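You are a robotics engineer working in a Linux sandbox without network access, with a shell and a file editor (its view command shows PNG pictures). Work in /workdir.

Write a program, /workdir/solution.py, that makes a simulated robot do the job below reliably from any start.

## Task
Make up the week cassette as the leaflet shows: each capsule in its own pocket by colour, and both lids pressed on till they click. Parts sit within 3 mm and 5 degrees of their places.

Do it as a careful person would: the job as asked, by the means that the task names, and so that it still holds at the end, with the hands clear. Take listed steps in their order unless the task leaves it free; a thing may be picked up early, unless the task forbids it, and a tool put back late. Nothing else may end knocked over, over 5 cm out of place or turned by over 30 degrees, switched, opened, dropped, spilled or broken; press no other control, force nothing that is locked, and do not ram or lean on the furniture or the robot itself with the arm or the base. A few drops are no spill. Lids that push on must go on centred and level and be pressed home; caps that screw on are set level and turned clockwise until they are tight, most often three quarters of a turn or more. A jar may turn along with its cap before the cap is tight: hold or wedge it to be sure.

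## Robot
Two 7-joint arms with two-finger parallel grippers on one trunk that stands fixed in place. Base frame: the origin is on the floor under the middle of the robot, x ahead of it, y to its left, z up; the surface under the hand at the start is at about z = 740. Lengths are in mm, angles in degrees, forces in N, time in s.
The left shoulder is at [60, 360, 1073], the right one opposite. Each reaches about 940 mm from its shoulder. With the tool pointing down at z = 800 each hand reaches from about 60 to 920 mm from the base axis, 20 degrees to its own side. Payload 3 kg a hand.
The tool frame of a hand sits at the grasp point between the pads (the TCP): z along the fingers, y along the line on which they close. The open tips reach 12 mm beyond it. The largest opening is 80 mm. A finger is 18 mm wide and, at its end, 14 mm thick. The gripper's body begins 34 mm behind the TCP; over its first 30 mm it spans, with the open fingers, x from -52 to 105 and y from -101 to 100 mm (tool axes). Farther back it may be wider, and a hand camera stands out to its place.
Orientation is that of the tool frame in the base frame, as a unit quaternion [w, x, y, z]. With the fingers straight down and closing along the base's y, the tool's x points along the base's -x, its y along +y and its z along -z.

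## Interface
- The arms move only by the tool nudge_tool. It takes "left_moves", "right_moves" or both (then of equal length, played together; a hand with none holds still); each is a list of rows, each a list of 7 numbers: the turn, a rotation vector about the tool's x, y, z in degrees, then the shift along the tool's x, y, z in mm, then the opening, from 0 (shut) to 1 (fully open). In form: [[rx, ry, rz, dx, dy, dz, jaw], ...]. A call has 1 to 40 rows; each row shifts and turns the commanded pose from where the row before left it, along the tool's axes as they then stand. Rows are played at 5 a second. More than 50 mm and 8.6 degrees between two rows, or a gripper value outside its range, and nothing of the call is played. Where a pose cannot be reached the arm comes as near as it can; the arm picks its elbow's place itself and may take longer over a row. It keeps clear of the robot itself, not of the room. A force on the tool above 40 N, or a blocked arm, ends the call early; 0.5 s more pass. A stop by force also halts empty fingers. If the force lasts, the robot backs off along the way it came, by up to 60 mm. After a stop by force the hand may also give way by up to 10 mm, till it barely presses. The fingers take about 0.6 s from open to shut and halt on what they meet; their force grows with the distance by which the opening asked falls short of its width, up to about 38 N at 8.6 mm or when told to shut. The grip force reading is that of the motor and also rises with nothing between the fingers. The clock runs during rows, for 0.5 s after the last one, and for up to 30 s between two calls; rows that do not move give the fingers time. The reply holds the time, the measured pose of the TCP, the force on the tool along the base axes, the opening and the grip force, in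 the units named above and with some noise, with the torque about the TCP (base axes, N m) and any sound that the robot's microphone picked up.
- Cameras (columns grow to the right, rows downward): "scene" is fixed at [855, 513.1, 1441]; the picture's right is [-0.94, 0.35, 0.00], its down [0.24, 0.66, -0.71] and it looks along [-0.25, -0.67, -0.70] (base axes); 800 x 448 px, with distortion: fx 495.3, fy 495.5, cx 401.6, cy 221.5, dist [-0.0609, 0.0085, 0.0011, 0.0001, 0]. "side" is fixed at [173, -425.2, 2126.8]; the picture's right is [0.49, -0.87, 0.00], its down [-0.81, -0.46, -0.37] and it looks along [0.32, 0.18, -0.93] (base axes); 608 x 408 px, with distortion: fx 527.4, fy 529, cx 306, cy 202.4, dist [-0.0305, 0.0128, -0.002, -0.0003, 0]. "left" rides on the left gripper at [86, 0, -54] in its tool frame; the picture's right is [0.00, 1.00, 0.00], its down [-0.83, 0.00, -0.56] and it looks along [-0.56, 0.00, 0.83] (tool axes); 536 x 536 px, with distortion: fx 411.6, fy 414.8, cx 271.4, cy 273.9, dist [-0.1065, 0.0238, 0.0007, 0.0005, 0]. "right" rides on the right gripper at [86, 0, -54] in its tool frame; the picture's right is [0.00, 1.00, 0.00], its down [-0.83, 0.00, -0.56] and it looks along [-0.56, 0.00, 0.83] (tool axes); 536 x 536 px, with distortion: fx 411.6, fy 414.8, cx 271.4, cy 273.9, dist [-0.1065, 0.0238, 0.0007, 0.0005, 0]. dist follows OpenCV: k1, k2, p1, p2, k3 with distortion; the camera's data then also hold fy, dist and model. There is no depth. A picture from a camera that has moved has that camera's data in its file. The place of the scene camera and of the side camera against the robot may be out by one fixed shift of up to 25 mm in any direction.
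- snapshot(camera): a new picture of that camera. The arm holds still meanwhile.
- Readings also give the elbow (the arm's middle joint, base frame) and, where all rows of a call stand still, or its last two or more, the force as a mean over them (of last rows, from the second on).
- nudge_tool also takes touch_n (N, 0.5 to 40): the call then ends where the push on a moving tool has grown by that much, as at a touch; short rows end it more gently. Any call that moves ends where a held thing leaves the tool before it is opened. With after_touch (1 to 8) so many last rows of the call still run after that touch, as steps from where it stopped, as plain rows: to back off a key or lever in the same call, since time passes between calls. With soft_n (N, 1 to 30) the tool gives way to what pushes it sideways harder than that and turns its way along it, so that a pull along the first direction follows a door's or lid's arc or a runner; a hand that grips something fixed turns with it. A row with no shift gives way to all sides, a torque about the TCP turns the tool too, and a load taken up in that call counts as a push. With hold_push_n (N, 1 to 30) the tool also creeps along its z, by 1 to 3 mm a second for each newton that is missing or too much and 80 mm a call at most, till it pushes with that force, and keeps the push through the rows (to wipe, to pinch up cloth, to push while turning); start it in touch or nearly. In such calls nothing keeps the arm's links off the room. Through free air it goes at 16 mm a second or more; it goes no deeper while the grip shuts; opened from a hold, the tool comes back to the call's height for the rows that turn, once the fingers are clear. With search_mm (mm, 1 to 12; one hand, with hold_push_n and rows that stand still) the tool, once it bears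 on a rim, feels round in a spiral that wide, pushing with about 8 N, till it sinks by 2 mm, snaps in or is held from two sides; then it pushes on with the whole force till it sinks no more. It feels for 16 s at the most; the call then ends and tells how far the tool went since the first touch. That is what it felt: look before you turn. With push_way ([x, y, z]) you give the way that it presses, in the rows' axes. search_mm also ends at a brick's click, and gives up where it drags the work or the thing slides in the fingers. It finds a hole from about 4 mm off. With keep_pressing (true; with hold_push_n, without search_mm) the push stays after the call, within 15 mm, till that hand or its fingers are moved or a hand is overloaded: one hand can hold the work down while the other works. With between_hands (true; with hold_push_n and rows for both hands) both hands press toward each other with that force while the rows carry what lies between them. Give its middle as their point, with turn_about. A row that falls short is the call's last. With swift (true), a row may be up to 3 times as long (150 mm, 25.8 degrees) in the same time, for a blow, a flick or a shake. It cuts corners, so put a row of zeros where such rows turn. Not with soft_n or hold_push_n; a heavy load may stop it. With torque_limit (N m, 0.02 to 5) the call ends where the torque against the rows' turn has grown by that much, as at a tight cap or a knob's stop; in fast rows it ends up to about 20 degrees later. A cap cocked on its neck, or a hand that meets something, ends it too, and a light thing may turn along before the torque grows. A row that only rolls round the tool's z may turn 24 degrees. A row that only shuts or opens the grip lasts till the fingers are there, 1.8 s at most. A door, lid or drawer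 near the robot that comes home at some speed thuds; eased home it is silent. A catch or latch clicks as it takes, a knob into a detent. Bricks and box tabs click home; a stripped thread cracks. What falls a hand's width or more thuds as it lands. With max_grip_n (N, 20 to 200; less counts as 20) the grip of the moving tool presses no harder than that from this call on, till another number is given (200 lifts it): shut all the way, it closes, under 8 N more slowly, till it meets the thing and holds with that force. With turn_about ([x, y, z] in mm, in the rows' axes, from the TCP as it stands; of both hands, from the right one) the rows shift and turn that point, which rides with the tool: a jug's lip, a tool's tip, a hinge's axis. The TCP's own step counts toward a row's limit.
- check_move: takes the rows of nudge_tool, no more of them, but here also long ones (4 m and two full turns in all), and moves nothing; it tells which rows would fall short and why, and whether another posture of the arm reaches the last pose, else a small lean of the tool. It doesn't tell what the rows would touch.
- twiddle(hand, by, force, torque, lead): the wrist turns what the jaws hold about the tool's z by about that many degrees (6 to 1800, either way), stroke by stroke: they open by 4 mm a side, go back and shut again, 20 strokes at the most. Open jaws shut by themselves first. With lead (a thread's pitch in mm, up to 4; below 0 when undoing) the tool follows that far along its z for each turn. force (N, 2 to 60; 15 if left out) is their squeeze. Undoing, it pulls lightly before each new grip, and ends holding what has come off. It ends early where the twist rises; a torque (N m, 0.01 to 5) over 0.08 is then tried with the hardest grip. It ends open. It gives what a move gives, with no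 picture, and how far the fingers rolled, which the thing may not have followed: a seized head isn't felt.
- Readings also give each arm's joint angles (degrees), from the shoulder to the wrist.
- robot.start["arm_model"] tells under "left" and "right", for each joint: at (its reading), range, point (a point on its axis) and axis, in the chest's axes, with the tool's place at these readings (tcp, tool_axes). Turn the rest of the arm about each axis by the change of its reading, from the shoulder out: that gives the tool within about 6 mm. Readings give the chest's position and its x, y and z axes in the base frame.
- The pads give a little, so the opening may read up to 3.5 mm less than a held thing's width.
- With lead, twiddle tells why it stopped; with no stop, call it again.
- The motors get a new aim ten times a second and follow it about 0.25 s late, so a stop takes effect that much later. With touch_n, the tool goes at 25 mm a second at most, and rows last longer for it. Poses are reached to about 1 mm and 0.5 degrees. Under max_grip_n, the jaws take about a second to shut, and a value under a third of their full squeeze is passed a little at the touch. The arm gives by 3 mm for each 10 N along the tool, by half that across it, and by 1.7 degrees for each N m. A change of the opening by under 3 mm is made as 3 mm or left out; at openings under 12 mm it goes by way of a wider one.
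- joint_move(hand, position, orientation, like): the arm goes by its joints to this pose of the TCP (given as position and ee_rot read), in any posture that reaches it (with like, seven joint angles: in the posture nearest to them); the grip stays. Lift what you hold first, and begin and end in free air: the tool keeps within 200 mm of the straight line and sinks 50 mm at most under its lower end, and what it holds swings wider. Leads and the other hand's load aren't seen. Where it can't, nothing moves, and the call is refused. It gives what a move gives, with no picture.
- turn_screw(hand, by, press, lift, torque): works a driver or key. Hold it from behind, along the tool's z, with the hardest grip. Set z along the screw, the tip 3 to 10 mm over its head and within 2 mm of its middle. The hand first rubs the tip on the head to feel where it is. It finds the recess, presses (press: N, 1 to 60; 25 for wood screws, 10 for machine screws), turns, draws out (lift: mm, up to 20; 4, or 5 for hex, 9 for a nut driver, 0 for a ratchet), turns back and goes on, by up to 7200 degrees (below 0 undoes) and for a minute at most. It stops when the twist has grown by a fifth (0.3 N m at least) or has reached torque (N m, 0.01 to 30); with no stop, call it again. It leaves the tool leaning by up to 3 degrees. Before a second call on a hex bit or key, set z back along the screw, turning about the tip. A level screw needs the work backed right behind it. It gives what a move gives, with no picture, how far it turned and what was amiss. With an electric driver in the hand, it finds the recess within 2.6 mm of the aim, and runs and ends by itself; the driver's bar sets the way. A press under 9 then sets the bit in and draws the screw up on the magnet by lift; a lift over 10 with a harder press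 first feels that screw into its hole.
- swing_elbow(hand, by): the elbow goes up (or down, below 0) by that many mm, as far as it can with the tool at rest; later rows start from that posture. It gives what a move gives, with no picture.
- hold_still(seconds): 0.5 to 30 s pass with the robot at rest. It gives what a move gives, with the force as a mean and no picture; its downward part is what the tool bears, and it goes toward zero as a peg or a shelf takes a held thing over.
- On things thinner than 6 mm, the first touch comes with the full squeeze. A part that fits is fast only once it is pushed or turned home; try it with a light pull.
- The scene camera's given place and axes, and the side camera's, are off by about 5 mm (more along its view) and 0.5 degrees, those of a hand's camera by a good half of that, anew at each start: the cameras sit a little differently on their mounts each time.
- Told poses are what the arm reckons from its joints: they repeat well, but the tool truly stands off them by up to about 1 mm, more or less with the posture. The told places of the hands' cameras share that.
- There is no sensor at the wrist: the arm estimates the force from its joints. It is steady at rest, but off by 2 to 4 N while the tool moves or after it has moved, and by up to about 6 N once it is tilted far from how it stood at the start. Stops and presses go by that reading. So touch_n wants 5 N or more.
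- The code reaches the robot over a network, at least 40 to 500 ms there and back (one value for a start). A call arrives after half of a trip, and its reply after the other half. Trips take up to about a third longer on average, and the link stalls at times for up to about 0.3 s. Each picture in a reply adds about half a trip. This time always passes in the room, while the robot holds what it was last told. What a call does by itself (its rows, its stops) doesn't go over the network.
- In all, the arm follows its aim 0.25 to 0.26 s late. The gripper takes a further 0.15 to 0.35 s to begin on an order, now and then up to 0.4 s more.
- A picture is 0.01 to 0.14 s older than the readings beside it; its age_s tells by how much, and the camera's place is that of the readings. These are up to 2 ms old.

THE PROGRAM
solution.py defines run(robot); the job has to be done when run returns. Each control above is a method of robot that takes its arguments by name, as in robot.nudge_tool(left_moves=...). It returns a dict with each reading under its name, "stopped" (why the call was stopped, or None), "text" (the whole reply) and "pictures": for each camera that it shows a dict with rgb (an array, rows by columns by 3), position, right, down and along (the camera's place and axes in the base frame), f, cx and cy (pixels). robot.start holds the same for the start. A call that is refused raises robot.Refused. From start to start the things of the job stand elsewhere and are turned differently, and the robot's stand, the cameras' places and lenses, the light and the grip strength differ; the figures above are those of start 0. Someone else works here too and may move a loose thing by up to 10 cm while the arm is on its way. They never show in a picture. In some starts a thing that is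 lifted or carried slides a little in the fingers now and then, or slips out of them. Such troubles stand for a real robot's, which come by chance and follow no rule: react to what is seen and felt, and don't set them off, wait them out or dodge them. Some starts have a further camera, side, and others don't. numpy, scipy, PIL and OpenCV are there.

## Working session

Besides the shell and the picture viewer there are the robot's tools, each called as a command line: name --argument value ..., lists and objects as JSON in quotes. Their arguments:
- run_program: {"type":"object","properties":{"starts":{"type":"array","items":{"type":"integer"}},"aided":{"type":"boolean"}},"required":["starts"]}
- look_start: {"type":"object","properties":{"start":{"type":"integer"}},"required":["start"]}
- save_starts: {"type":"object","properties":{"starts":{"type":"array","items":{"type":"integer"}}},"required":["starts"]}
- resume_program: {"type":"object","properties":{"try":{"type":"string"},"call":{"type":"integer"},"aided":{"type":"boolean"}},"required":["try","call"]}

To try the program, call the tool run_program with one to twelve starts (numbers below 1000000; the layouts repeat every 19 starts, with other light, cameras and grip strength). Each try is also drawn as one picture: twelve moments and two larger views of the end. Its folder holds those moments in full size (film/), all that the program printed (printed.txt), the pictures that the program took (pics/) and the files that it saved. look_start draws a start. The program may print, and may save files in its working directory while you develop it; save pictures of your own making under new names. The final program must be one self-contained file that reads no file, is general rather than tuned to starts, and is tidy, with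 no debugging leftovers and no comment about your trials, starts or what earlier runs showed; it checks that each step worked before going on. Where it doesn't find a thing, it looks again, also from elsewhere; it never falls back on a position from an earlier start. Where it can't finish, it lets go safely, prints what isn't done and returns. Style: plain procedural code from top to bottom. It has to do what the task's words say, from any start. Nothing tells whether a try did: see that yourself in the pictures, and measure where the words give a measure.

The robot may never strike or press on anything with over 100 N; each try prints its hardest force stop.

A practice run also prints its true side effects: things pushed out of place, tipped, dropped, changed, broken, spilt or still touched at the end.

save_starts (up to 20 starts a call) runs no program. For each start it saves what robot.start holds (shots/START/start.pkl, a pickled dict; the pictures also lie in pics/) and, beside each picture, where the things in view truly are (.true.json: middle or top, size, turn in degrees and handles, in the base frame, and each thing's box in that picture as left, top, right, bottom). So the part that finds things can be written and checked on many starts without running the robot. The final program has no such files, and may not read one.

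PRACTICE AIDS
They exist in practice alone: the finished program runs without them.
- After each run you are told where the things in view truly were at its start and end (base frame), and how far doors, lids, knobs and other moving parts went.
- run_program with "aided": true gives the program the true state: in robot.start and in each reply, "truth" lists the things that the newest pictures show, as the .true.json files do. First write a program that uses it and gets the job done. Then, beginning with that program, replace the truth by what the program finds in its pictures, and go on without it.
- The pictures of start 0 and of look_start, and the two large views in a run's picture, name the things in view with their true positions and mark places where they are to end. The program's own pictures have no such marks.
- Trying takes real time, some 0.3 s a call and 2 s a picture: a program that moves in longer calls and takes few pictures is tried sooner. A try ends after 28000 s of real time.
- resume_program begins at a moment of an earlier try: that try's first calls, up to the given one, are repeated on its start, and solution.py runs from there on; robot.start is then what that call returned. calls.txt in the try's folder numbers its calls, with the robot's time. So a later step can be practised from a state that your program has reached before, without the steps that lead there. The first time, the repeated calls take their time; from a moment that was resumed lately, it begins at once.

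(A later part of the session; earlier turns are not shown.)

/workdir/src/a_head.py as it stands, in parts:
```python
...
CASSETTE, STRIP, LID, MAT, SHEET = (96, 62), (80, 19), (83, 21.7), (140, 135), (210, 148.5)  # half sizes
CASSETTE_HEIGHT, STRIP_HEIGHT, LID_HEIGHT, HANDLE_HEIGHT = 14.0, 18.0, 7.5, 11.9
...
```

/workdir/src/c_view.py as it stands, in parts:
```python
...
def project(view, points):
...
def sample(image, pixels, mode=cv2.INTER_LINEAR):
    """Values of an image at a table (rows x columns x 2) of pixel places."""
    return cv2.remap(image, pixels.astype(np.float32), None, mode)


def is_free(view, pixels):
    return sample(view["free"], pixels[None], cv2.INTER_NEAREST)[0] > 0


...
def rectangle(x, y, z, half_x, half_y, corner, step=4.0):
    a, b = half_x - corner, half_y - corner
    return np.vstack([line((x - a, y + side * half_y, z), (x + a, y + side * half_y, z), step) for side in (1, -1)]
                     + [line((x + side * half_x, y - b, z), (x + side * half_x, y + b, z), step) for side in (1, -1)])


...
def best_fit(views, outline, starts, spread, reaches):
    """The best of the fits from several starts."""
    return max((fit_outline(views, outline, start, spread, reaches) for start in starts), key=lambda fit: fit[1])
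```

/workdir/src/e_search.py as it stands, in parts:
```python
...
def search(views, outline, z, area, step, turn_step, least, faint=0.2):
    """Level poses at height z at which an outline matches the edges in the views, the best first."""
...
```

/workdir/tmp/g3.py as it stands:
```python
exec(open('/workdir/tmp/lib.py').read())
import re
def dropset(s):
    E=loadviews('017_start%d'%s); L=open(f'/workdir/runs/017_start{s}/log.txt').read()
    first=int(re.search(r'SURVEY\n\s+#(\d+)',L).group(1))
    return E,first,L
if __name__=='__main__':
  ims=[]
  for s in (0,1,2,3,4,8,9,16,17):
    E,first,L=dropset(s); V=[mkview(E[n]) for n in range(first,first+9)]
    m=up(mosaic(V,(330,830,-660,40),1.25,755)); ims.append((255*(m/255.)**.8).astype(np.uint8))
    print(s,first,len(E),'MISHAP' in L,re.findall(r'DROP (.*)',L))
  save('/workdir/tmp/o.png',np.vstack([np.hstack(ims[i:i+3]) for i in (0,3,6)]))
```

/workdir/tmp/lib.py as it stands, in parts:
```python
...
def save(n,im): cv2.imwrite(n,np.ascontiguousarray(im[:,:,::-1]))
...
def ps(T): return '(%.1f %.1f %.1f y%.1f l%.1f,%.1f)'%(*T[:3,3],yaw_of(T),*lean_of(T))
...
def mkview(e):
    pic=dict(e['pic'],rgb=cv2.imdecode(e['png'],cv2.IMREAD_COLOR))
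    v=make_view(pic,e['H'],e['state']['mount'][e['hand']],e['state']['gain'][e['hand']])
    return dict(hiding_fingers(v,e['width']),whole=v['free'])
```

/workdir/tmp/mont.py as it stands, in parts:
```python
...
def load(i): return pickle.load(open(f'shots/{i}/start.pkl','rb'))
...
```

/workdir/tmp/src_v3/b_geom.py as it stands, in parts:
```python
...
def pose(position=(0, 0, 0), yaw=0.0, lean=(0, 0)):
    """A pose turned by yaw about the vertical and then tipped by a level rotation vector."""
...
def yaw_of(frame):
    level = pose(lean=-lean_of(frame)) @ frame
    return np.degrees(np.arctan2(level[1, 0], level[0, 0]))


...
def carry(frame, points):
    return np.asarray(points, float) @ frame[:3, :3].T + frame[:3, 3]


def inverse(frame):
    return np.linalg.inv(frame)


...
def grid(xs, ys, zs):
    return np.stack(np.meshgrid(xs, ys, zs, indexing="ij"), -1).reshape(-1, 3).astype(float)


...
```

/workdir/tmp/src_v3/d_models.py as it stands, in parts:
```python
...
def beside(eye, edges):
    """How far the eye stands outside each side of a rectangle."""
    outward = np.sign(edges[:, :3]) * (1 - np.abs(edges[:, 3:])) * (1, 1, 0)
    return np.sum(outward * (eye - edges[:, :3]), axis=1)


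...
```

View /workdir/tmp/o.png

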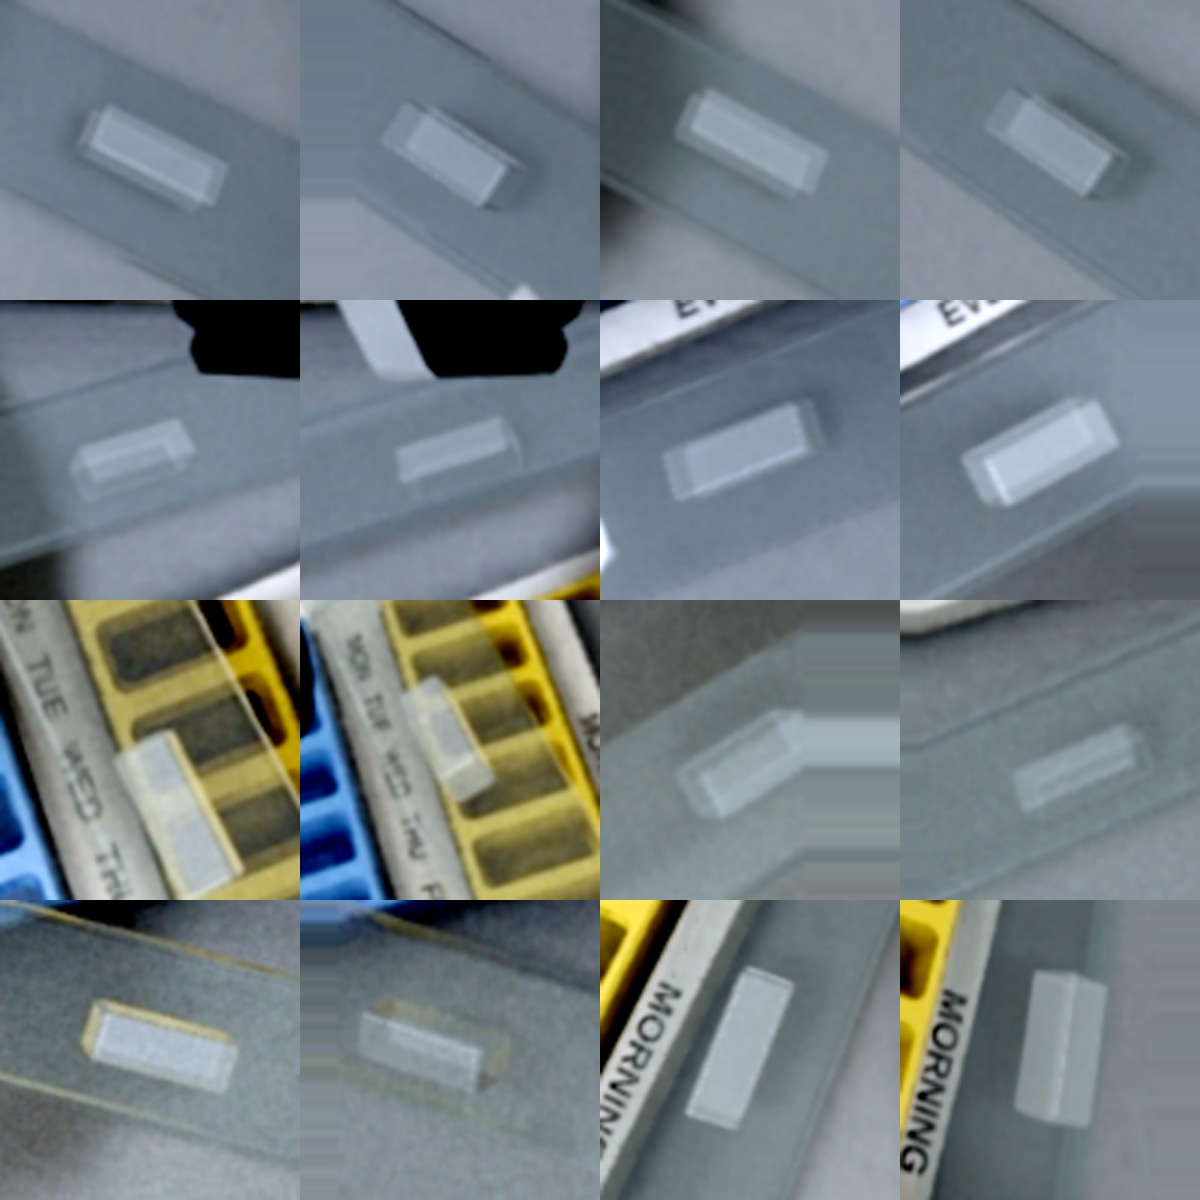

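```bash
cd /workdir && cat > tmp/g4.py <<'E'
__name__='x'; exec(open('/workdir/tmp/g3.py').read())
def silhouette(eye, z, half_x, half_y, corner, depth, step):
    edges = rectangle(0, 0, z, half_x, half_y, corner, step)
    edges[beside(eye, edges) > 0, 2] -= depth
    return edges

def lid_outline2(eye):
    skirt = silhouette(eye, 0, *LID, 5, LID_HEIGHT, 3.0)
    behind = skirt[:, :3] + (eye - skirt[:, :3]) * (HANDLE_HEIGHT / 2 / eye[2])
    clear = (np.abs(behind[:, 0]) > 26) | (np.abs(behind[:, 1]) > 14)
    return np.vstack([skirt[clear]] + [rectangle(0, 0, z, 16, 6, 1.5, 2.0) for z in (0, HANDLE_HEIGHT)])

def paleness(views, lid):
    rises = []
    for view in views:
        sight = carry(inverse(lid), view["camera"][:3, 3])
        ring = np.abs(sight[:2]) / sight[2] * HANDLE_HEIGHT / 2 + (18.5, 8.5)
        xs, ys = np.arange(-12, 13, 3), np.arange(-3, 4, 1.5)
        parts = [grid(xs, ys, 6)] + [grid(xs, side * ring[1], 6) for side in (1, -1)] + [grid(side * ring[0], ys, 6) for side in (1, -1)]
        pixels = [project(view, carry(lid, part)) for part in parts]
        if is_free(view, np.vstack(pixels)).all():
            core, *sides = [np.log(sample(view["rgb"], part[None])[0].min(axis=1)).mean() for part in pixels]
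            rises.append(core - np.array(sides))
    return np.mean(rises, axis=0).min() if rises else 0.0

def stretched(views, power=2.5):
    return [dict(view, rgb=100 * (view["rgb"] / 100) ** power) for view in views]

LIDS={0:[(421,-129),(418,-418)],1:[(603,-176),(780,-365)],2:[(790,-135),(592,-182)],3:[(446,-153),(425,-403)],4:[(429,-99),(628,-191)],8:[(622,-233),(622,-90)],9:[(442,-510),(780,-592)],16:[(427,-66),(530,-112)],17:[(696,-450),(701,-52)]}
if sys.argv[1:]:
  for s in (0,1,2,3,4,8,9,16,17):
    E,first,L=dropset(s)
    for r in (0,1,2):
      V=[mkview(E[n]) for n in range(first+9*r,first+9*r+9)][2:]; t=time.time(); out=[]
      for z in (749,757,765,773):
        G=search(V,lid_outline2,z,(300,950,-760,100),1.5,3,0.2,0.04)[:60]
        for k,g in enumerate(G):
            p=paleness(V,g)
            if p>0.03: out.append((p,g,k))
      txt=''
      for P in LIDS[s]:
          h=[(o[0],o[2]) for o in out if np.linalg.norm(o[1][:2,3]-P)<14]; txt+=' | '+' '.join('%.2f#%d'%x for x in h)
      f=[o for o in out if min(np.linalg.norm(o[1][:2,3]-P) for P in LIDS[s])>=14]
      print(s,r,round(time.time()-t,1),txt,'| false',' '.join('%d,%d:%.2f'%(*o[1][:2,3],o[0]) for o in f))
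E
python3 tmp/g4.py 1 | cut -c1-260
```

```text
0 0 5.7  | 0.14#1 0.16#7 0.06#10 | 0.15#0 0.14#3 0.04#19 | false 861,-77:0.03 669,-176:0.10 724,-193:0.07 906,-235:0.06
0 1 5.7  | 0.15#0 0.15#8 0.04#16 | 0.14#2 0.13#9 0.06#29 | false 711,-203:0.05 660,-184:0.07 747,-184:0.05 708,-206:0.09 682,-218:0.08 748,-184:0.13 684,-217:0.11
0 2 5.8  | 0.15#1 0.15#9 0.15#12 0.15#15 | 0.16#0 0.13#0 | false 660,-182:0.07 693,-209:0.05 706,-203:0.11 667,-176:0.07
1 0 5.8  | 0.05#13 0.17#12 0.14#10 0.03#17 | 0.35#0 0.42#0 0.27#0 0.33#0 | false 606,-122:0.04 604,-119:0.05
1 1 5.7  | 0.14#4 0.20#2 0.13#3 0.07#9 | 0.41#0 0.44#0 0.22#0 0.37#0 | false 639,-1:0.04 867,-86:0.07 619,5:0.06 663,-8:0.06 625,-41:0.05 606,-122:0.06 586,-115:0.03 616,8:0.03 937,-284:0.40 930,-283:0.43 931,-263:0.42
1 2 5.6  | 0.07#14 0.11#26 0.03#38 | 0.40#0 0.43#0 0.40#0 0.33#0 | false 609,-124:0.13 619,6:0.04
2 0 5.6  | 0.08#6 0.09#7 | 0.23#0 0.14#4 0.13#4 | false 808,-250:0.04 651,-167:0.07 643,-148:0.06 780,-124:0.06
2 1 5.6  | 0.08#3 | 0.18#0 0.12#4 0.04#7 | false 850,-241:0.03 709,-145:0.04
2 2 5.5  | 0.08#2 0.07#2 0.09#3 | 0.17#0 0.12#7 0.05#44 | false 706,-146:0.04 652,-172:0.04 661,-190:0.10
3 0 5.6  | 0.16#2 0.14#4 0.04#23 | 0.04#5 0.08#3 0.07#9 | false 628,-149:0.06 480,-397:0.04 501,-461:0.04 906,-253:0.09 625,-151:0.06 898,-254:0.09
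3 1 5.5  | 0.17#1 0.15#2 0.09#3 | 0.05#46 0.06#18 0.10#11 0.06#33 | false 853,-221:0.06 847,-221:0.07 595,-118:0.10 840,-223:0.09 832,-221:0.06
3 2 5.3  | 0.14#3 0.14#3 0.10#10 0.05#18 | 0.06#15 | false 484,-397:0.04 615,-170:0.06 580,-148:0.20 928,-290:0.18 900,-247:0.05
4 0 5.2  | 0.19#1 0.17#3 0.11#15 | 0.10#0 0.16#0 0.13#3 0.05#5 | false 379,-616:0.04 645,-142:0.07 624,-134:0.12 381,-613:0.04 639,-80:0.06 381,-608:0.04 939,-253:0.32 850,-43:0.03 931,-251:0.37 381,-605:0.03
4 1 5.0  | 0.29#0 0.29#2 0.31#7 0.28#14 | 0.05#7 0.11#8 0.20#4 | false 921,-265:0.03 639,-80:0.03Traceback (most recent call last):
  File "/workdir/tmp/g4.py", line 34, in <module>
    V=[mkview(E[n]) for n in range(first+9*r,first+9*r+9)][2:]; t=time.time(); out=[]
              ~^^^
KeyError: 65
```

```bash
cd /workdir && sed -i "s|r'SURVEY\\\\n\\\\s+#(\\\\d+)'|r'SURVEY[^#]*#(\\\\d+)'|" tmp/g3.py && grep -n SURVEY tmp/g3.py && cat > tmp/g6.py <<'E'
import sys; A=sys.argv[1:]; sys.argv=sys.argv[:1]; exec(open('/workdir/tmp/g4.py').read())
def showing(views, frame):
    return [view for view in views if is_free(view, project(view, carry(frame, grid((-40, 0, 40), 0, 0)))).any()]
def tumbled(frame):
    return [frame @ pose((0,0,0), 0, (roll, tip)) for roll in (0, 12, -12, 24, -24) for tip in (0, 5, -5)]
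def find_lids2(views, area):
    found=[]; S=stretched(views,2)
    G=[(paleness(views,g),g) for z in (749,757,765,773) for g in search(views,lid_outline2,z,area,1.5,3,0.2,0.04)[:40]]
    for p,g in sorted(G,key=lambda o:-o[0]):
        if p<0.03: break
        near=showing(S,g)
        f,share,shown=best_fit(near,lid_outline2,tumbled(g),(3,3,4,6,3,3),(4,2,1.2))
        found.append((share,paleness(views,f),f))
    return found
res={}
for s in map(int,A):
    E,first,L=dropset(s)
    for r in (0,1,2):
      V=[mkview(E[n]) for n in range(first+9*r,first+9*r+9)][2:]; t=time.time()
      out=find_lids2(V,(300,840,-760,100)); txt=''
      for P in LIDS[s]:
          h=sorted([o for o in out if np.linalg.norm(o[2][:2,3]-P)<16],key=lambda o:-o[0]); txt+=' | '+(ps(h[0][2]) if h else '')+' '.join('%.2f/%.2f'%x[:2] for x in h[:3])
          if h: res[s,r,P]=h[0][2]
      f=sorted([o for o in out if min(np.linalg.norm(o[2][:2,3]-P) for P in LIDS[s])>=16],key=lambda o:-o[0])
      print(s,r,round(time.time()-t),txt,'| F',' '.join('%.2f/%.2f'%o[:2] for o in f[:4]),flush=True)
pickle.dump(res,open('/workdir/tmp/lids%s.pkl'%A[0],'wb'))
E
export OMP_NUM_THREADS=1; python3 tmp/g6.py 0 1 2 3 4 > tmp/l1.txt & python3 tmp/g6.py 8 9 16 17 > tmp/l2.txt; wait; cat tmp/l1.txt tmp/l2.txt
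```

```text
5:    first=int(re.search(r'SURVEY[^#]*#(\d+)',L).group(1))
0 0 6  | (420.1 -129.5 747.7 y62.0 l-0.5,0.6)0.79/0.16 0.73/0.16 0.62/0.04 | (419.8 -419.3 747.9 y60.0 l-0.6,0.6)0.86/0.16 0.85/0.16 0.64/0.14 | F 0.49/0.04 0.41/-0.01
0 1 7  | (418.8 -130.5 748.9 y61.9 l-0.1,0.1)0.77/0.16 0.56/0.16 0.56/0.09 | (418.9 -419.9 748.8 y60.0 l-0.5,0.0)0.79/0.14 0.60/0.08 0.55/0.10 | F 0.59/-0.16 0.54/-0.18 0.53/-0.15 0.49/0.08
0 2 7  | (419.8 -128.4 747.6 y62.1 l-2.3,-2.4)0.80/0.15 0.70/0.06 0.68/0.07 | (420.1 -418.4 747.2 y60.2 l0.2,1.6)0.87/0.16 0.67/0.13 | F 0.53/0.06 0.48/-0.02 0.40/-0.01 0.38/0.04
1 0 7  | (604.1 -173.9 755.7 y162.1 l21.5,-6.1)0.65/0.18 0.57/0.06 0.54/0.15 | (780.6 -365.5 752.6 y92.5 l0.1,4.0)0.88/0.37 0.88/0.37 0.88/0.37 | F 0.58/0.04 0.55/0.03
1 1 8  | (603.1 -173.1 756.1 y164.1 l22.9,-1.1)0.65/0.20 0.51/0.11 0.49/0.06 | (779.2 -365.5 754.6 y93.2 l1.2,4.8)0.90/0.38 0.87/0.39 0.86/0.39 | F 0.55/-0.05 0.55/-0.40 0.52/0.02 0.49/0.01
1 2 7  | (601.7 -179.3 759.2 y158.0 l-11.3,4.5)0.48/0.08 0.42/0.01 0.41/0.08 | (782.1 -366.0 750.5 y92.4 l0.0,3.2)0.88/0.38 0.86/0.38 0.84/0.38 | F 0.56/0.13 0.50/0.01
2 0 7  | (792.4 -132.4 752.4 y107.9 l-2.0,5.5)0.50/0.08 0.49/0.07 0.44/-0.08 | (591.9 -180.7 748.5 y112.2 l0.8,-1.7)0.79/0.23 0.52/0.15 0.45/0.12 | F 0.60/-0.17 0.52/0.02 0.38/0.02
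2 1 6  | (790.9 -133.3 757.1 y108.3 l-2.7,5.3)0.54/0.02 | (591.6 -180.4 748.8 y112.3 l0.3,-1.3)0.80/0.18 0.55/0.14 0.47/0.03 | F 0.54/0.00
2 2 7  | (792.0 -133.8 754.7 y108.7 l-0.9,1.4)0.54/0.06 0.52/-0.06 0.51/0.10 | (592.3 -180.8 749.0 y112.0 l0.8,-2.9)0.73/0.17 0.53/0.09 0.42/0.02 | F 0.64/0.07 0.50/0.01 0.46/0.00
3 0 7  | (448.9 -155.8 748.8 y81.9 l-1.0,0.6)0.77/0.16 0.69/0.15 0.63/-0.01 | (427.6 -403.4 756.1 y73.6 l-5.0,-27.9)0.67/0.14 0.67/0.15 0.53/0.07 | F 0.62/0.09 0.61/0.03 0.57/0.12 0.55/0.08
3 1 6  | (448.4 -156.4 749.4 y81.3 l-2.5,-4.3)0.70/0.18 0.65/0.09 0.65/0.10 | (427.6 -404.1 756.1 y73.8 l-4.0,-26.0)0.70/0.16 0.69/0.16 0.57/0.16 | F 0.45/0.13
3 2 7  | (448.8 -154.6 749.6 y82.1 l0.7,1.1)0.70/0.14 0.65/0.14 0.64/0.14 | (427.5 -401.9 757.2 y74.1 l-8.1,-26.8)0.79/0.28 | F 0.57/0.04 0.55/0.03 0.55/-0.12 0.45/0.10
4 0 7  | (428.4 -100.8 746.0 y64.9 l-1.0,1.9)0.85/0.18 0.80/0.16 0.74/0.13 | (628.7 -192.2 763.5 y161.4 l2.1,1.8)0.64/0.11 0.63/0.22 0.59/0.13 | F 0.56/0.03 0.55/0.01 0.52/0.08
4 1 8  | (427.9 -99.8 748.1 y65.2 l0.3,1.0)0.72/0.19 0.63/0.19 0.57/0.10 | (628.9 -190.3 756.9 y161.1 l23.9,-6.5)0.73/0.10 0.56/0.13 0.55/0.09 | F 0.54/0.08 0.51/0.06 0.50/0.12 0.38/0.02
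4 2 7  | (428.2 -100.4 746.6 y65.3 l-2.0,-1.3)0.82/0.31 0.82/0.31 0.71/0.31 | (629.6 -191.3 755.9 y161.1 l21.5,-8.8)0.64/0.20 0.55/0.02 0.45/-0.08 | F 0.52/-0.00
8 0 5  |  | (621.6 -93.8 757.0 y164.8 l-5.7,7.1)0.53/0.05 0.52/0.10 0.43/0.05 | F 
8 1 6  | (607.1 -234.3 771.1 y2.9 l-12.4,3.8)0.76/0.14 0.67/0.22 0.65/0.13 | (620.4 -93.3 753.6 y166.2 l4.7,-1.2)0.47/0.07 0.47/0.09 | F 
8 2 6  |  | (620.3 -94.0 751.6 y166.2 l3.8,-0.2)0.49/0.07 | F 0.62/0.02 0.55/-0.09 0.54/-0.18
9 0 5  | (443.6 -510.1 747.0 y147.6 l-0.9,0.4)0.85/0.23 0.84/0.23 0.82/0.23 | (785.4 -593.7 746.4 y86.3 l-1.8,-0.1)0.92/0.40 0.91/0.40 0.87/0.37 | F 0.60/-0.01
9 1 6  | (443.5 -511.1 746.2 y147.6 l2.4,2.7)0.79/0.24 0.77/0.24 0.72/0.24 | (784.3 -594.4 747.3 y87.8 l0.7,0.4)0.86/0.40 0.86/0.41 0.81/0.38 | F 0.54/-0.30 0.50/-0.09 0.47/0.02 0.45/0.01
9 2 6  | (442.6 -509.3 749.4 y147.7 l-0.8,0.0)0.73/0.17 0.56/0.09 0.52/0.05 | (782.6 -591.7 752.9 y87.3 l0.3,3.9)0.80/0.38 0.80/0.38 0.79/0.38 | F 
16 0 6  | (426.3 -66.3 764.0 y91.1 l-4.6,-8.3)0.62/0.22 0.56/0.21 0.55/0.21 | (523.5 -116.4 754.2 y90.1 l-0.2,2.8)0.57/0.07 0.52/-0.06 | F 0.48/0.06
16 1 7  | (427.2 -66.7 759.7 y90.7 l-1.3,-8.0)0.68/0.18 0.68/0.15 0.66/0.10 | (523.9 -114.4 753.1 y90.7 l0.9,1.4)0.57/0.08 0.52/0.08 | F 0.50/-0.03 0.48/-0.01 0.44/0.40 0.40/0.21
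16 2 6  | (426.8 -68.1 761.5 y90.9 l-11.1,-7.9)0.64/0.21 0.63/0.21 0.58/0.21 | (525.4 -115.6 752.0 y90.2 l0.1,-34.7)0.58/0.13 0.58/0.10 0.57/0.09 | F 
17 0 7  | (697.3 -450.4 752.3 y84.3 l0.3,1.6)0.79/0.43 0.79/0.43 0.63/0.32 | (702.6 -53.4 746.8 y3.0 l-3.1,1.1)0.64/0.25 0.54/0.19 0.49/-0.02 | F 0.56/0.08 0.54/0.08
17 1 7  | (696.9 -450.3 752.1 y84.4 l0.2,1.7)0.83/0.43 0.83/0.43 0.81/0.43 | (701.6 -52.3 750.6 y2.3 l0.5,1.9)0.69/0.26 0.58/0.17 0.54/0.15 | F 0.59/-0.03
17 2 7  | (697.4 -450.3 752.8 y84.0 l-0.4,2.2)0.80/0.43 0.79/0.43 0.64/0.26 | (703.1 -53.5 756.6 y3.6 l6.5,0.4)0.68/0.17 0.67/0.25 0.51/0.04 | F 0.62/0.10/workdir/src/c_view.py:100: RuntimeWarning: invalid value encountered in sqrt
  best = np.argmax(peaks * np.sqrt(middle) * np.exp(-np.minimum((offsets / span) ** 2, 9)), axis=1)
```

```bash
cd /workdir && cat > tmp/g7.py <<'E'
import sys; A=sys.argv[1:]; sys.argv=sys.argv[:1]; exec(open('/workdir/tmp/g4.py').read())
def closeups(s):
    E,first,L=dropset(s); out=[]
    for m in re.finditer(r'CLOSE \((\S+) (\S+)[^#]*#(\d+)',L): out.append((np.array([float(m.group(1)),float(m.group(2))]),[mkview(E[int(m.group(3))+k]) for k in (0,1)]))
    kinds=re.findall(r'DROP (\w+)',L)
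    return [(k,*o) for k,o in zip(kinds,out)]
def disp(v,items,c,half=150,out=300):
    w=dict(v); px=project(v,np.array([c]))[0]; m=np.median(cv2.getRectSubPix(v['rgb'],(2*half,2*half),tuple(map(float,px))))
    im=np.clip((np.log(v['rgb']/m)*170+128),0,255).astype(np.uint8); im=cv2.resize(im,None,fx=2,fy=2,interpolation=cv2.INTER_CUBIC)
    for P,col in items:
        for uv in project(v,P): cv2.circle(im,tuple(int(round(x*16)) for x in (uv+.5)*2-.5),20,col,-1,cv2.LINE_AA,4)
    return cv2.resize(cv2.getRectSubPix(im,(4*half,4*half),tuple(map(float,px*2))),(out,out),interpolation=cv2.INTER_AREA)[::-1,::-1]
if A:
  ims=[]
  for s in (0,1,2,3,4,8,9,16,17):
    for kind,p,V in closeups(s):
        if kind=='lid':
            P=min(LIDS[s],key=lambda q:np.linalg.norm(q-p)); ims.append(disp(V[0],[],(*P,756.),170,400))
  ims+=[ims[0]*0]*(-len(ims)%4)
  save('/workdir/tmp/o.png',np.vstack([np.hstack(ims[i:i+4]) for i in range(0,len(ims),4)]))
E
python3 tmp/g7.py 1
```

```text
(no output)
```

View /workdir/tmp/o.png

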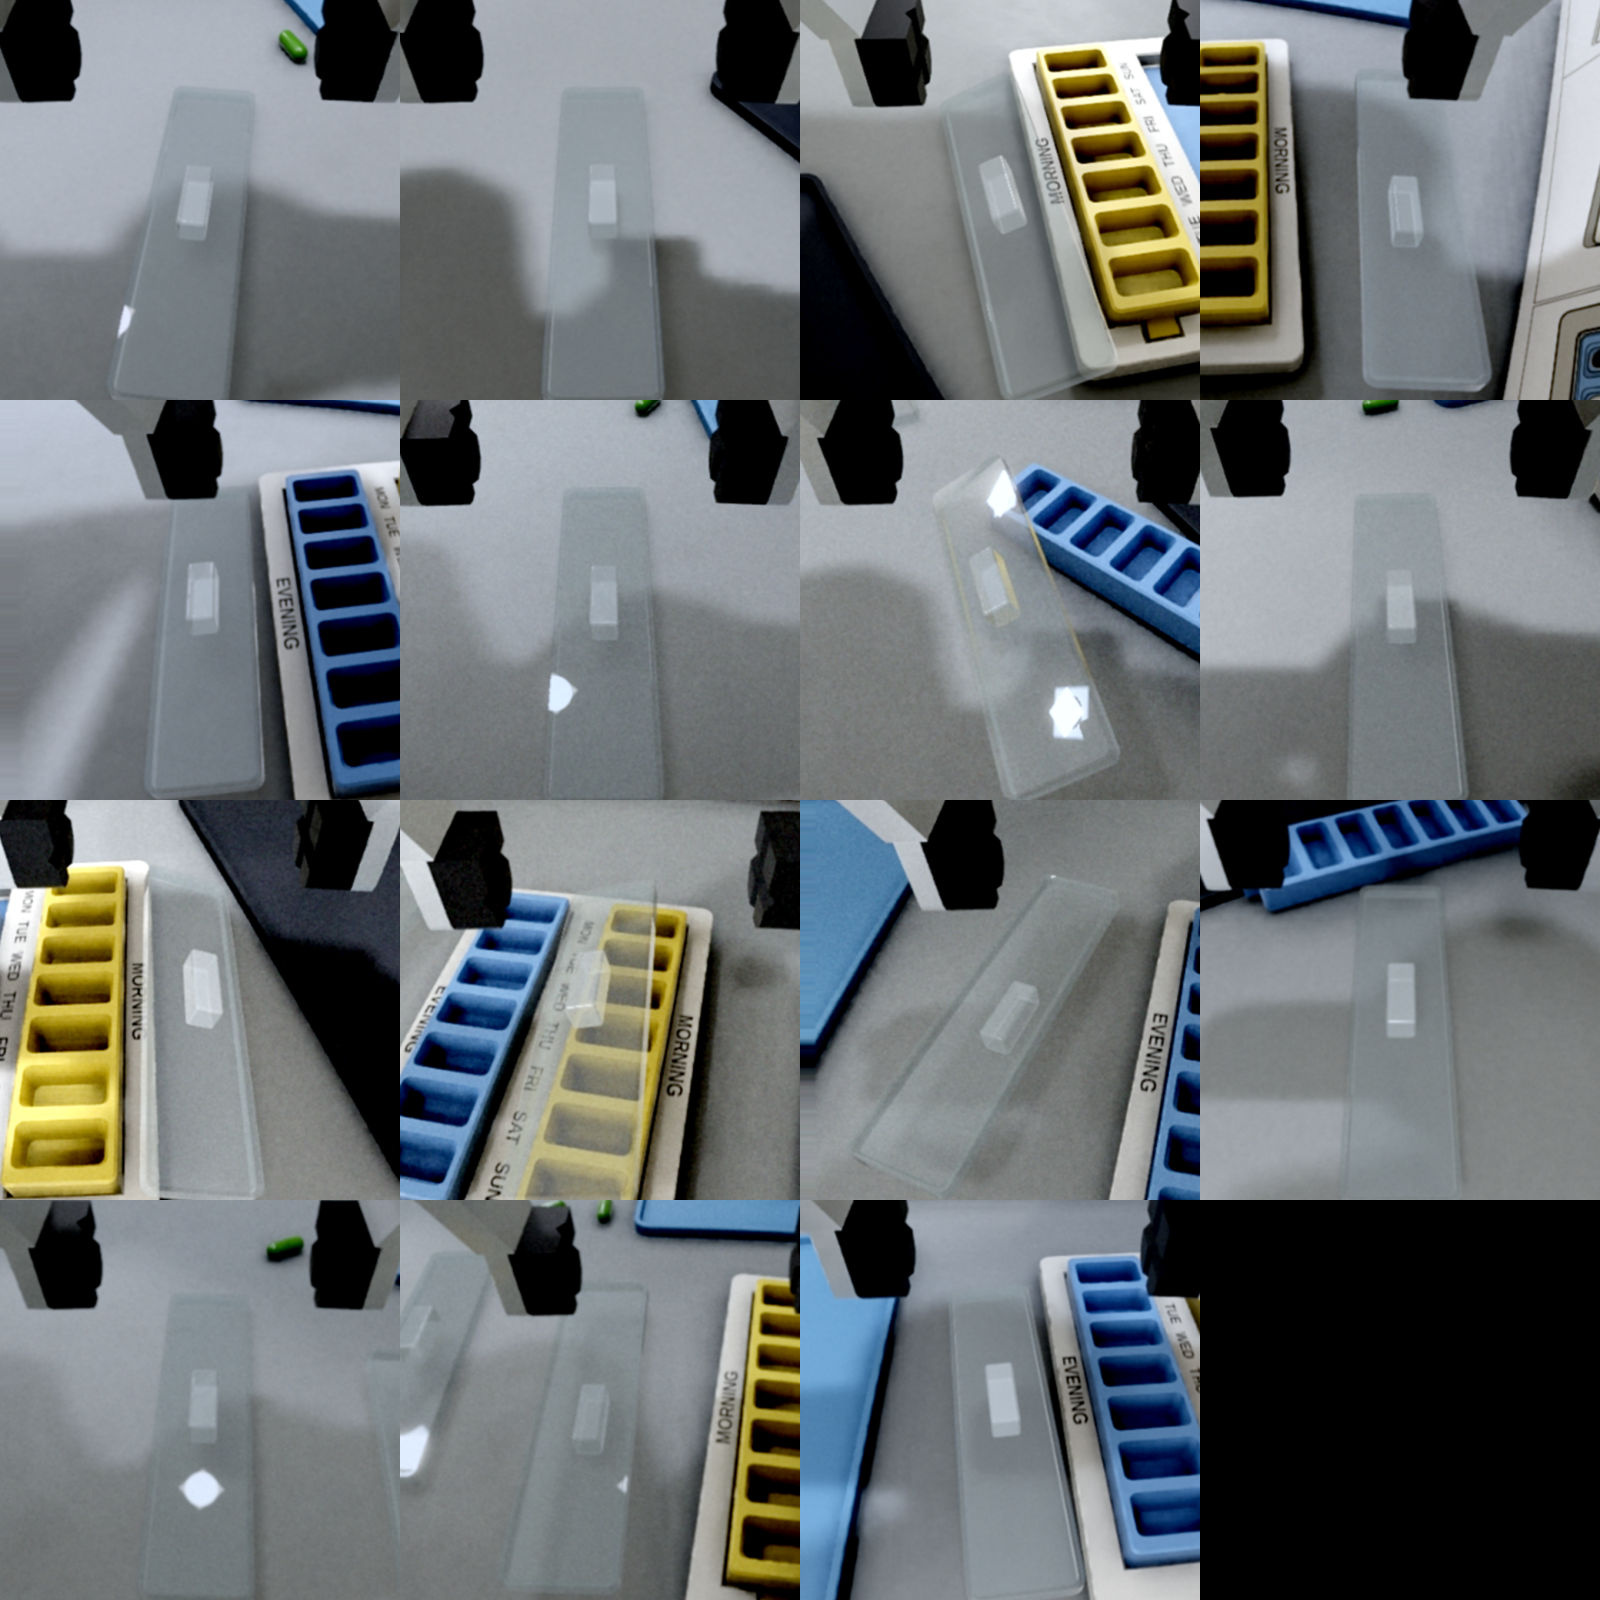

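```bash
cd /workdir && cat > tmp/g8.py <<'E'
import sys; B=sys.argv[1:]; sys.argv=sys.argv[:1]; exec(open('/workdir/tmp/g7.py').read())
import warnings; warnings.simplefilter('ignore')
R={**pickle.load(open('/workdir/tmp/lids0.pkl','rb')),**pickle.load(open('/workdir/tmp/lids8.pkl','rb'))}
def refit(views, outline, frame, count=40):
    rng=np.random.default_rng(0); best=(frame,0,0)
    for scale in (1, 0.5):
        starts=[best[0]]+[best[0]@pose(d[:3],d[3],d[4:]) for d in rng.normal(size=(count,6))*scale*(3,3,4,1.5,12,3)]
        starts+=[pose(best[0][:3,3],yaw_of(best[0]))]
        best=max(best,best_fit(views,outline,starts,(3,3,4,8,3,3),(4,2,1.2,1)),key=lambda f:f[1])
    return best
def prep(V,pw,blur): return [dict(v,rgb=cv2.GaussianBlur(v['rgb'],(0,0),blur) if blur else v['rgb']) for v in stretched(V,pw)]
if B:
  pw,blur=float(B[0]),float(B[1]); ol=lid_outline2 if B[2]=='2' else lid_outline
  for s in (0,1,2,3,4,8,9,16,17):
    for kind,p,V in closeups(s):
        if kind=='lid':
            P=min(LIDS[s],key=lambda q:np.linalg.norm(q-p)); txt=''; t=time.time(); S=prep(V,pw,blur)
            for r in (0,1):
                if (s,r,P) in R:
                    f,share,shown=refit(S,ol,R[s,r,P],15); txt+=' %s %.2f/%.2f'%(ps(f),share,paleness(V,f))
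            print(s,txt,round(time.time()-t),flush=True)
E
export OMP_NUM_THREADS=1; python3 tmp/g8.py 2 0 2 > tmp/l1.txt & python3 tmp/g8.py 3 0.8 2 > tmp/l2.txt; wait; cat tmp/l1.txt; echo; cat tmp/l2.txt
```

```text
0  (419.3 -128.2 747.7 y61.8 l1.0,1.2) 0.96/0.18 (419.5 -127.8 747.3 y61.9 l1.2,1.3) 0.96/0.18 1
0  (419.5 -417.7 747.8 y60.1 l0.5,0.3) 0.93/0.11 (419.5 -417.7 747.8 y60.1 l0.2,-0.1) 0.93/0.11 1
1  (604.9 -173.1 754.7 y162.4 l18.5,-6.1) 0.93/0.23 (600.5 -170.6 749.1 y162.3 l26.2,-8.3) 0.88/0.14 1
2  (793.4 -129.5 749.0 y108.5 l5.1,-18.6) 0.74/0.14 (793.5 -125.7 745.0 y109.0 l8.3,-16.6) 0.74/0.13 1
2  (591.8 -179.4 748.3 y112.6 l-0.1,-2.1) 0.88/0.03 (591.8 -179.4 748.3 y112.6 l-0.1,-2.0) 0.88/0.03 1
3  (447.6 -153.0 747.1 y82.1 l0.6,-0.5) 0.88/0.14 (447.6 -153.0 747.1 y82.1 l0.6,-0.5) 0.88/0.14 1
3  (427.0 -401.3 756.9 y74.1 l-7.3,-26.8) 0.93/0.11 (427.6 -398.9 755.1 y74.4 l-7.1,-25.9) 0.93/0.11 1
4  (429.4 -100.1 746.7 y65.2 l0.1,0.1) 0.86/0.19 (429.4 -100.1 746.7 y65.2 l0.0,0.1) 0.86/0.19 1
4  (630.2 -190.9 757.1 y161.0 l23.0,-7.2) 0.89/0.28 (630.9 -190.8 754.5 y161.1 l19.3,-6.0) 0.93/0.34 1
8  (608.0 -233.7 771.9 y3.0 l-14.1,3.1) 0.95/0.13 1
8  (623.6 -91.3 753.9 y164.5 l-4.5,-1.3) 0.67/-0.05 (623.6 -91.3 753.9 y164.5 l-4.2,-1.5) 0.67/-0.05 1
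9  (447.1 -514.2 741.8 y148.0 l-3.4,-0.5) 0.81/0.23 (447.4 -514.6 740.9 y147.8 l-4.3,0.3) 0.83/0.21 1
16  (428.7 -67.3 747.7 y91.6 l-0.2,0.2) 0.78/0.14 (428.7 -67.3 747.7 y91.6 l-0.2,0.2) 0.78/0.14 1
16  (524.3 -113.8 751.1 y90.7 l0.8,18.5) 0.64/0.06 (523.9 -113.7 750.3 y90.7 l-0.7,11.4) 0.63/0.05 1
17  (702.9 -53.2 747.2 y3.6 l-0.1,-0.3) 0.92/0.33 (702.9 -53.2 747.2 y3.6 l-0.0,-0.3) 0.92/0.33 1

0  (419.5 -127.7 747.4 y61.9 l1.2,1.4) 0.94/0.18 (419.5 -127.7 747.4 y61.8 l1.2,1.4) 0.94/0.18 1
0  (419.4 -417.7 747.8 y60.1 l0.1,-0.3) 0.91/0.11 (419.4 -417.7 747.8 y60.1 l0.1,-0.3) 0.91/0.11 1
1  (604.8 -173.3 754.6 y162.4 l19.9,-6.6) 0.88/0.22 (604.9 -173.7 755.2 y162.4 l22.7,-7.9) 0.87/0.23 1
2  (793.4 -129.6 748.9 y108.5 l4.9,-18.8) 0.73/0.14 (793.4 -129.6 749.0 y108.4 l4.9,-18.8) 0.74/0.14 1
2  (591.7 -179.4 748.3 y112.7 l-0.1,-2.2) 0.86/0.03 (591.7 -179.4 748.3 y112.7 l-0.1,-2.1) 0.86/0.03 1
3  (447.5 -153.0 747.2 y82.1 l0.5,-0.9) 0.85/0.14 (447.5 -153.0 747.3 y82.1 l0.5,-0.9) 0.85/0.14 1
3  (427.5 -399.3 755.3 y74.5 l-7.1,-26.2) 0.88/0.11 (426.7 -401.4 757.5 y74.1 l-7.9,-28.0) 0.87/0.11 2
4  (429.4 -100.0 746.7 y65.2 l-0.1,-0.2) 0.84/0.19 (429.4 -100.1 746.7 y65.2 l-0.1,-0.2) 0.84/0.19 1
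4  (630.2 -190.9 757.5 y161.2 l23.3,-7.8) 0.87/0.28 (630.9 -190.9 754.4 y161.0 l19.3,-5.9) 0.91/0.34 1
8  (608.0 -233.7 772.0 y3.1 l-14.5,3.2) 0.89/0.13 1
8  (623.4 -91.4 753.9 y165.4 l-3.6,-0.1) 0.70/-0.05 (623.4 -91.5 754.4 y164.7 l-3.9,-1.3) 0.70/-0.05 1
9  (447.5 -514.6 740.8 y147.9 l-4.1,-0.0) 0.81/0.21 (446.4 -513.2 733.1 y148.0 l-0.8,-2.4) 0.81/0.01 1
16  (428.6 -67.3 747.8 y91.6 l-0.2,-0.2) 0.79/0.14 (428.6 -67.3 747.8 y91.6 l-0.2,-0.2) 0.78/0.14 1
16  (523.9 -113.2 750.0 y90.7 l-0.1,16.9) 0.68/0.06 (523.7 -113.1 749.6 y90.7 l-0.5,15.3) 0.66/0.06 1
17  (703.0 -53.2 747.1 y3.6 l0.5,-0.3) 0.90/0.33 (703.0 -53.2 747.1 y3.6 l0.5,-0.3) 0.90/0.33 1
```

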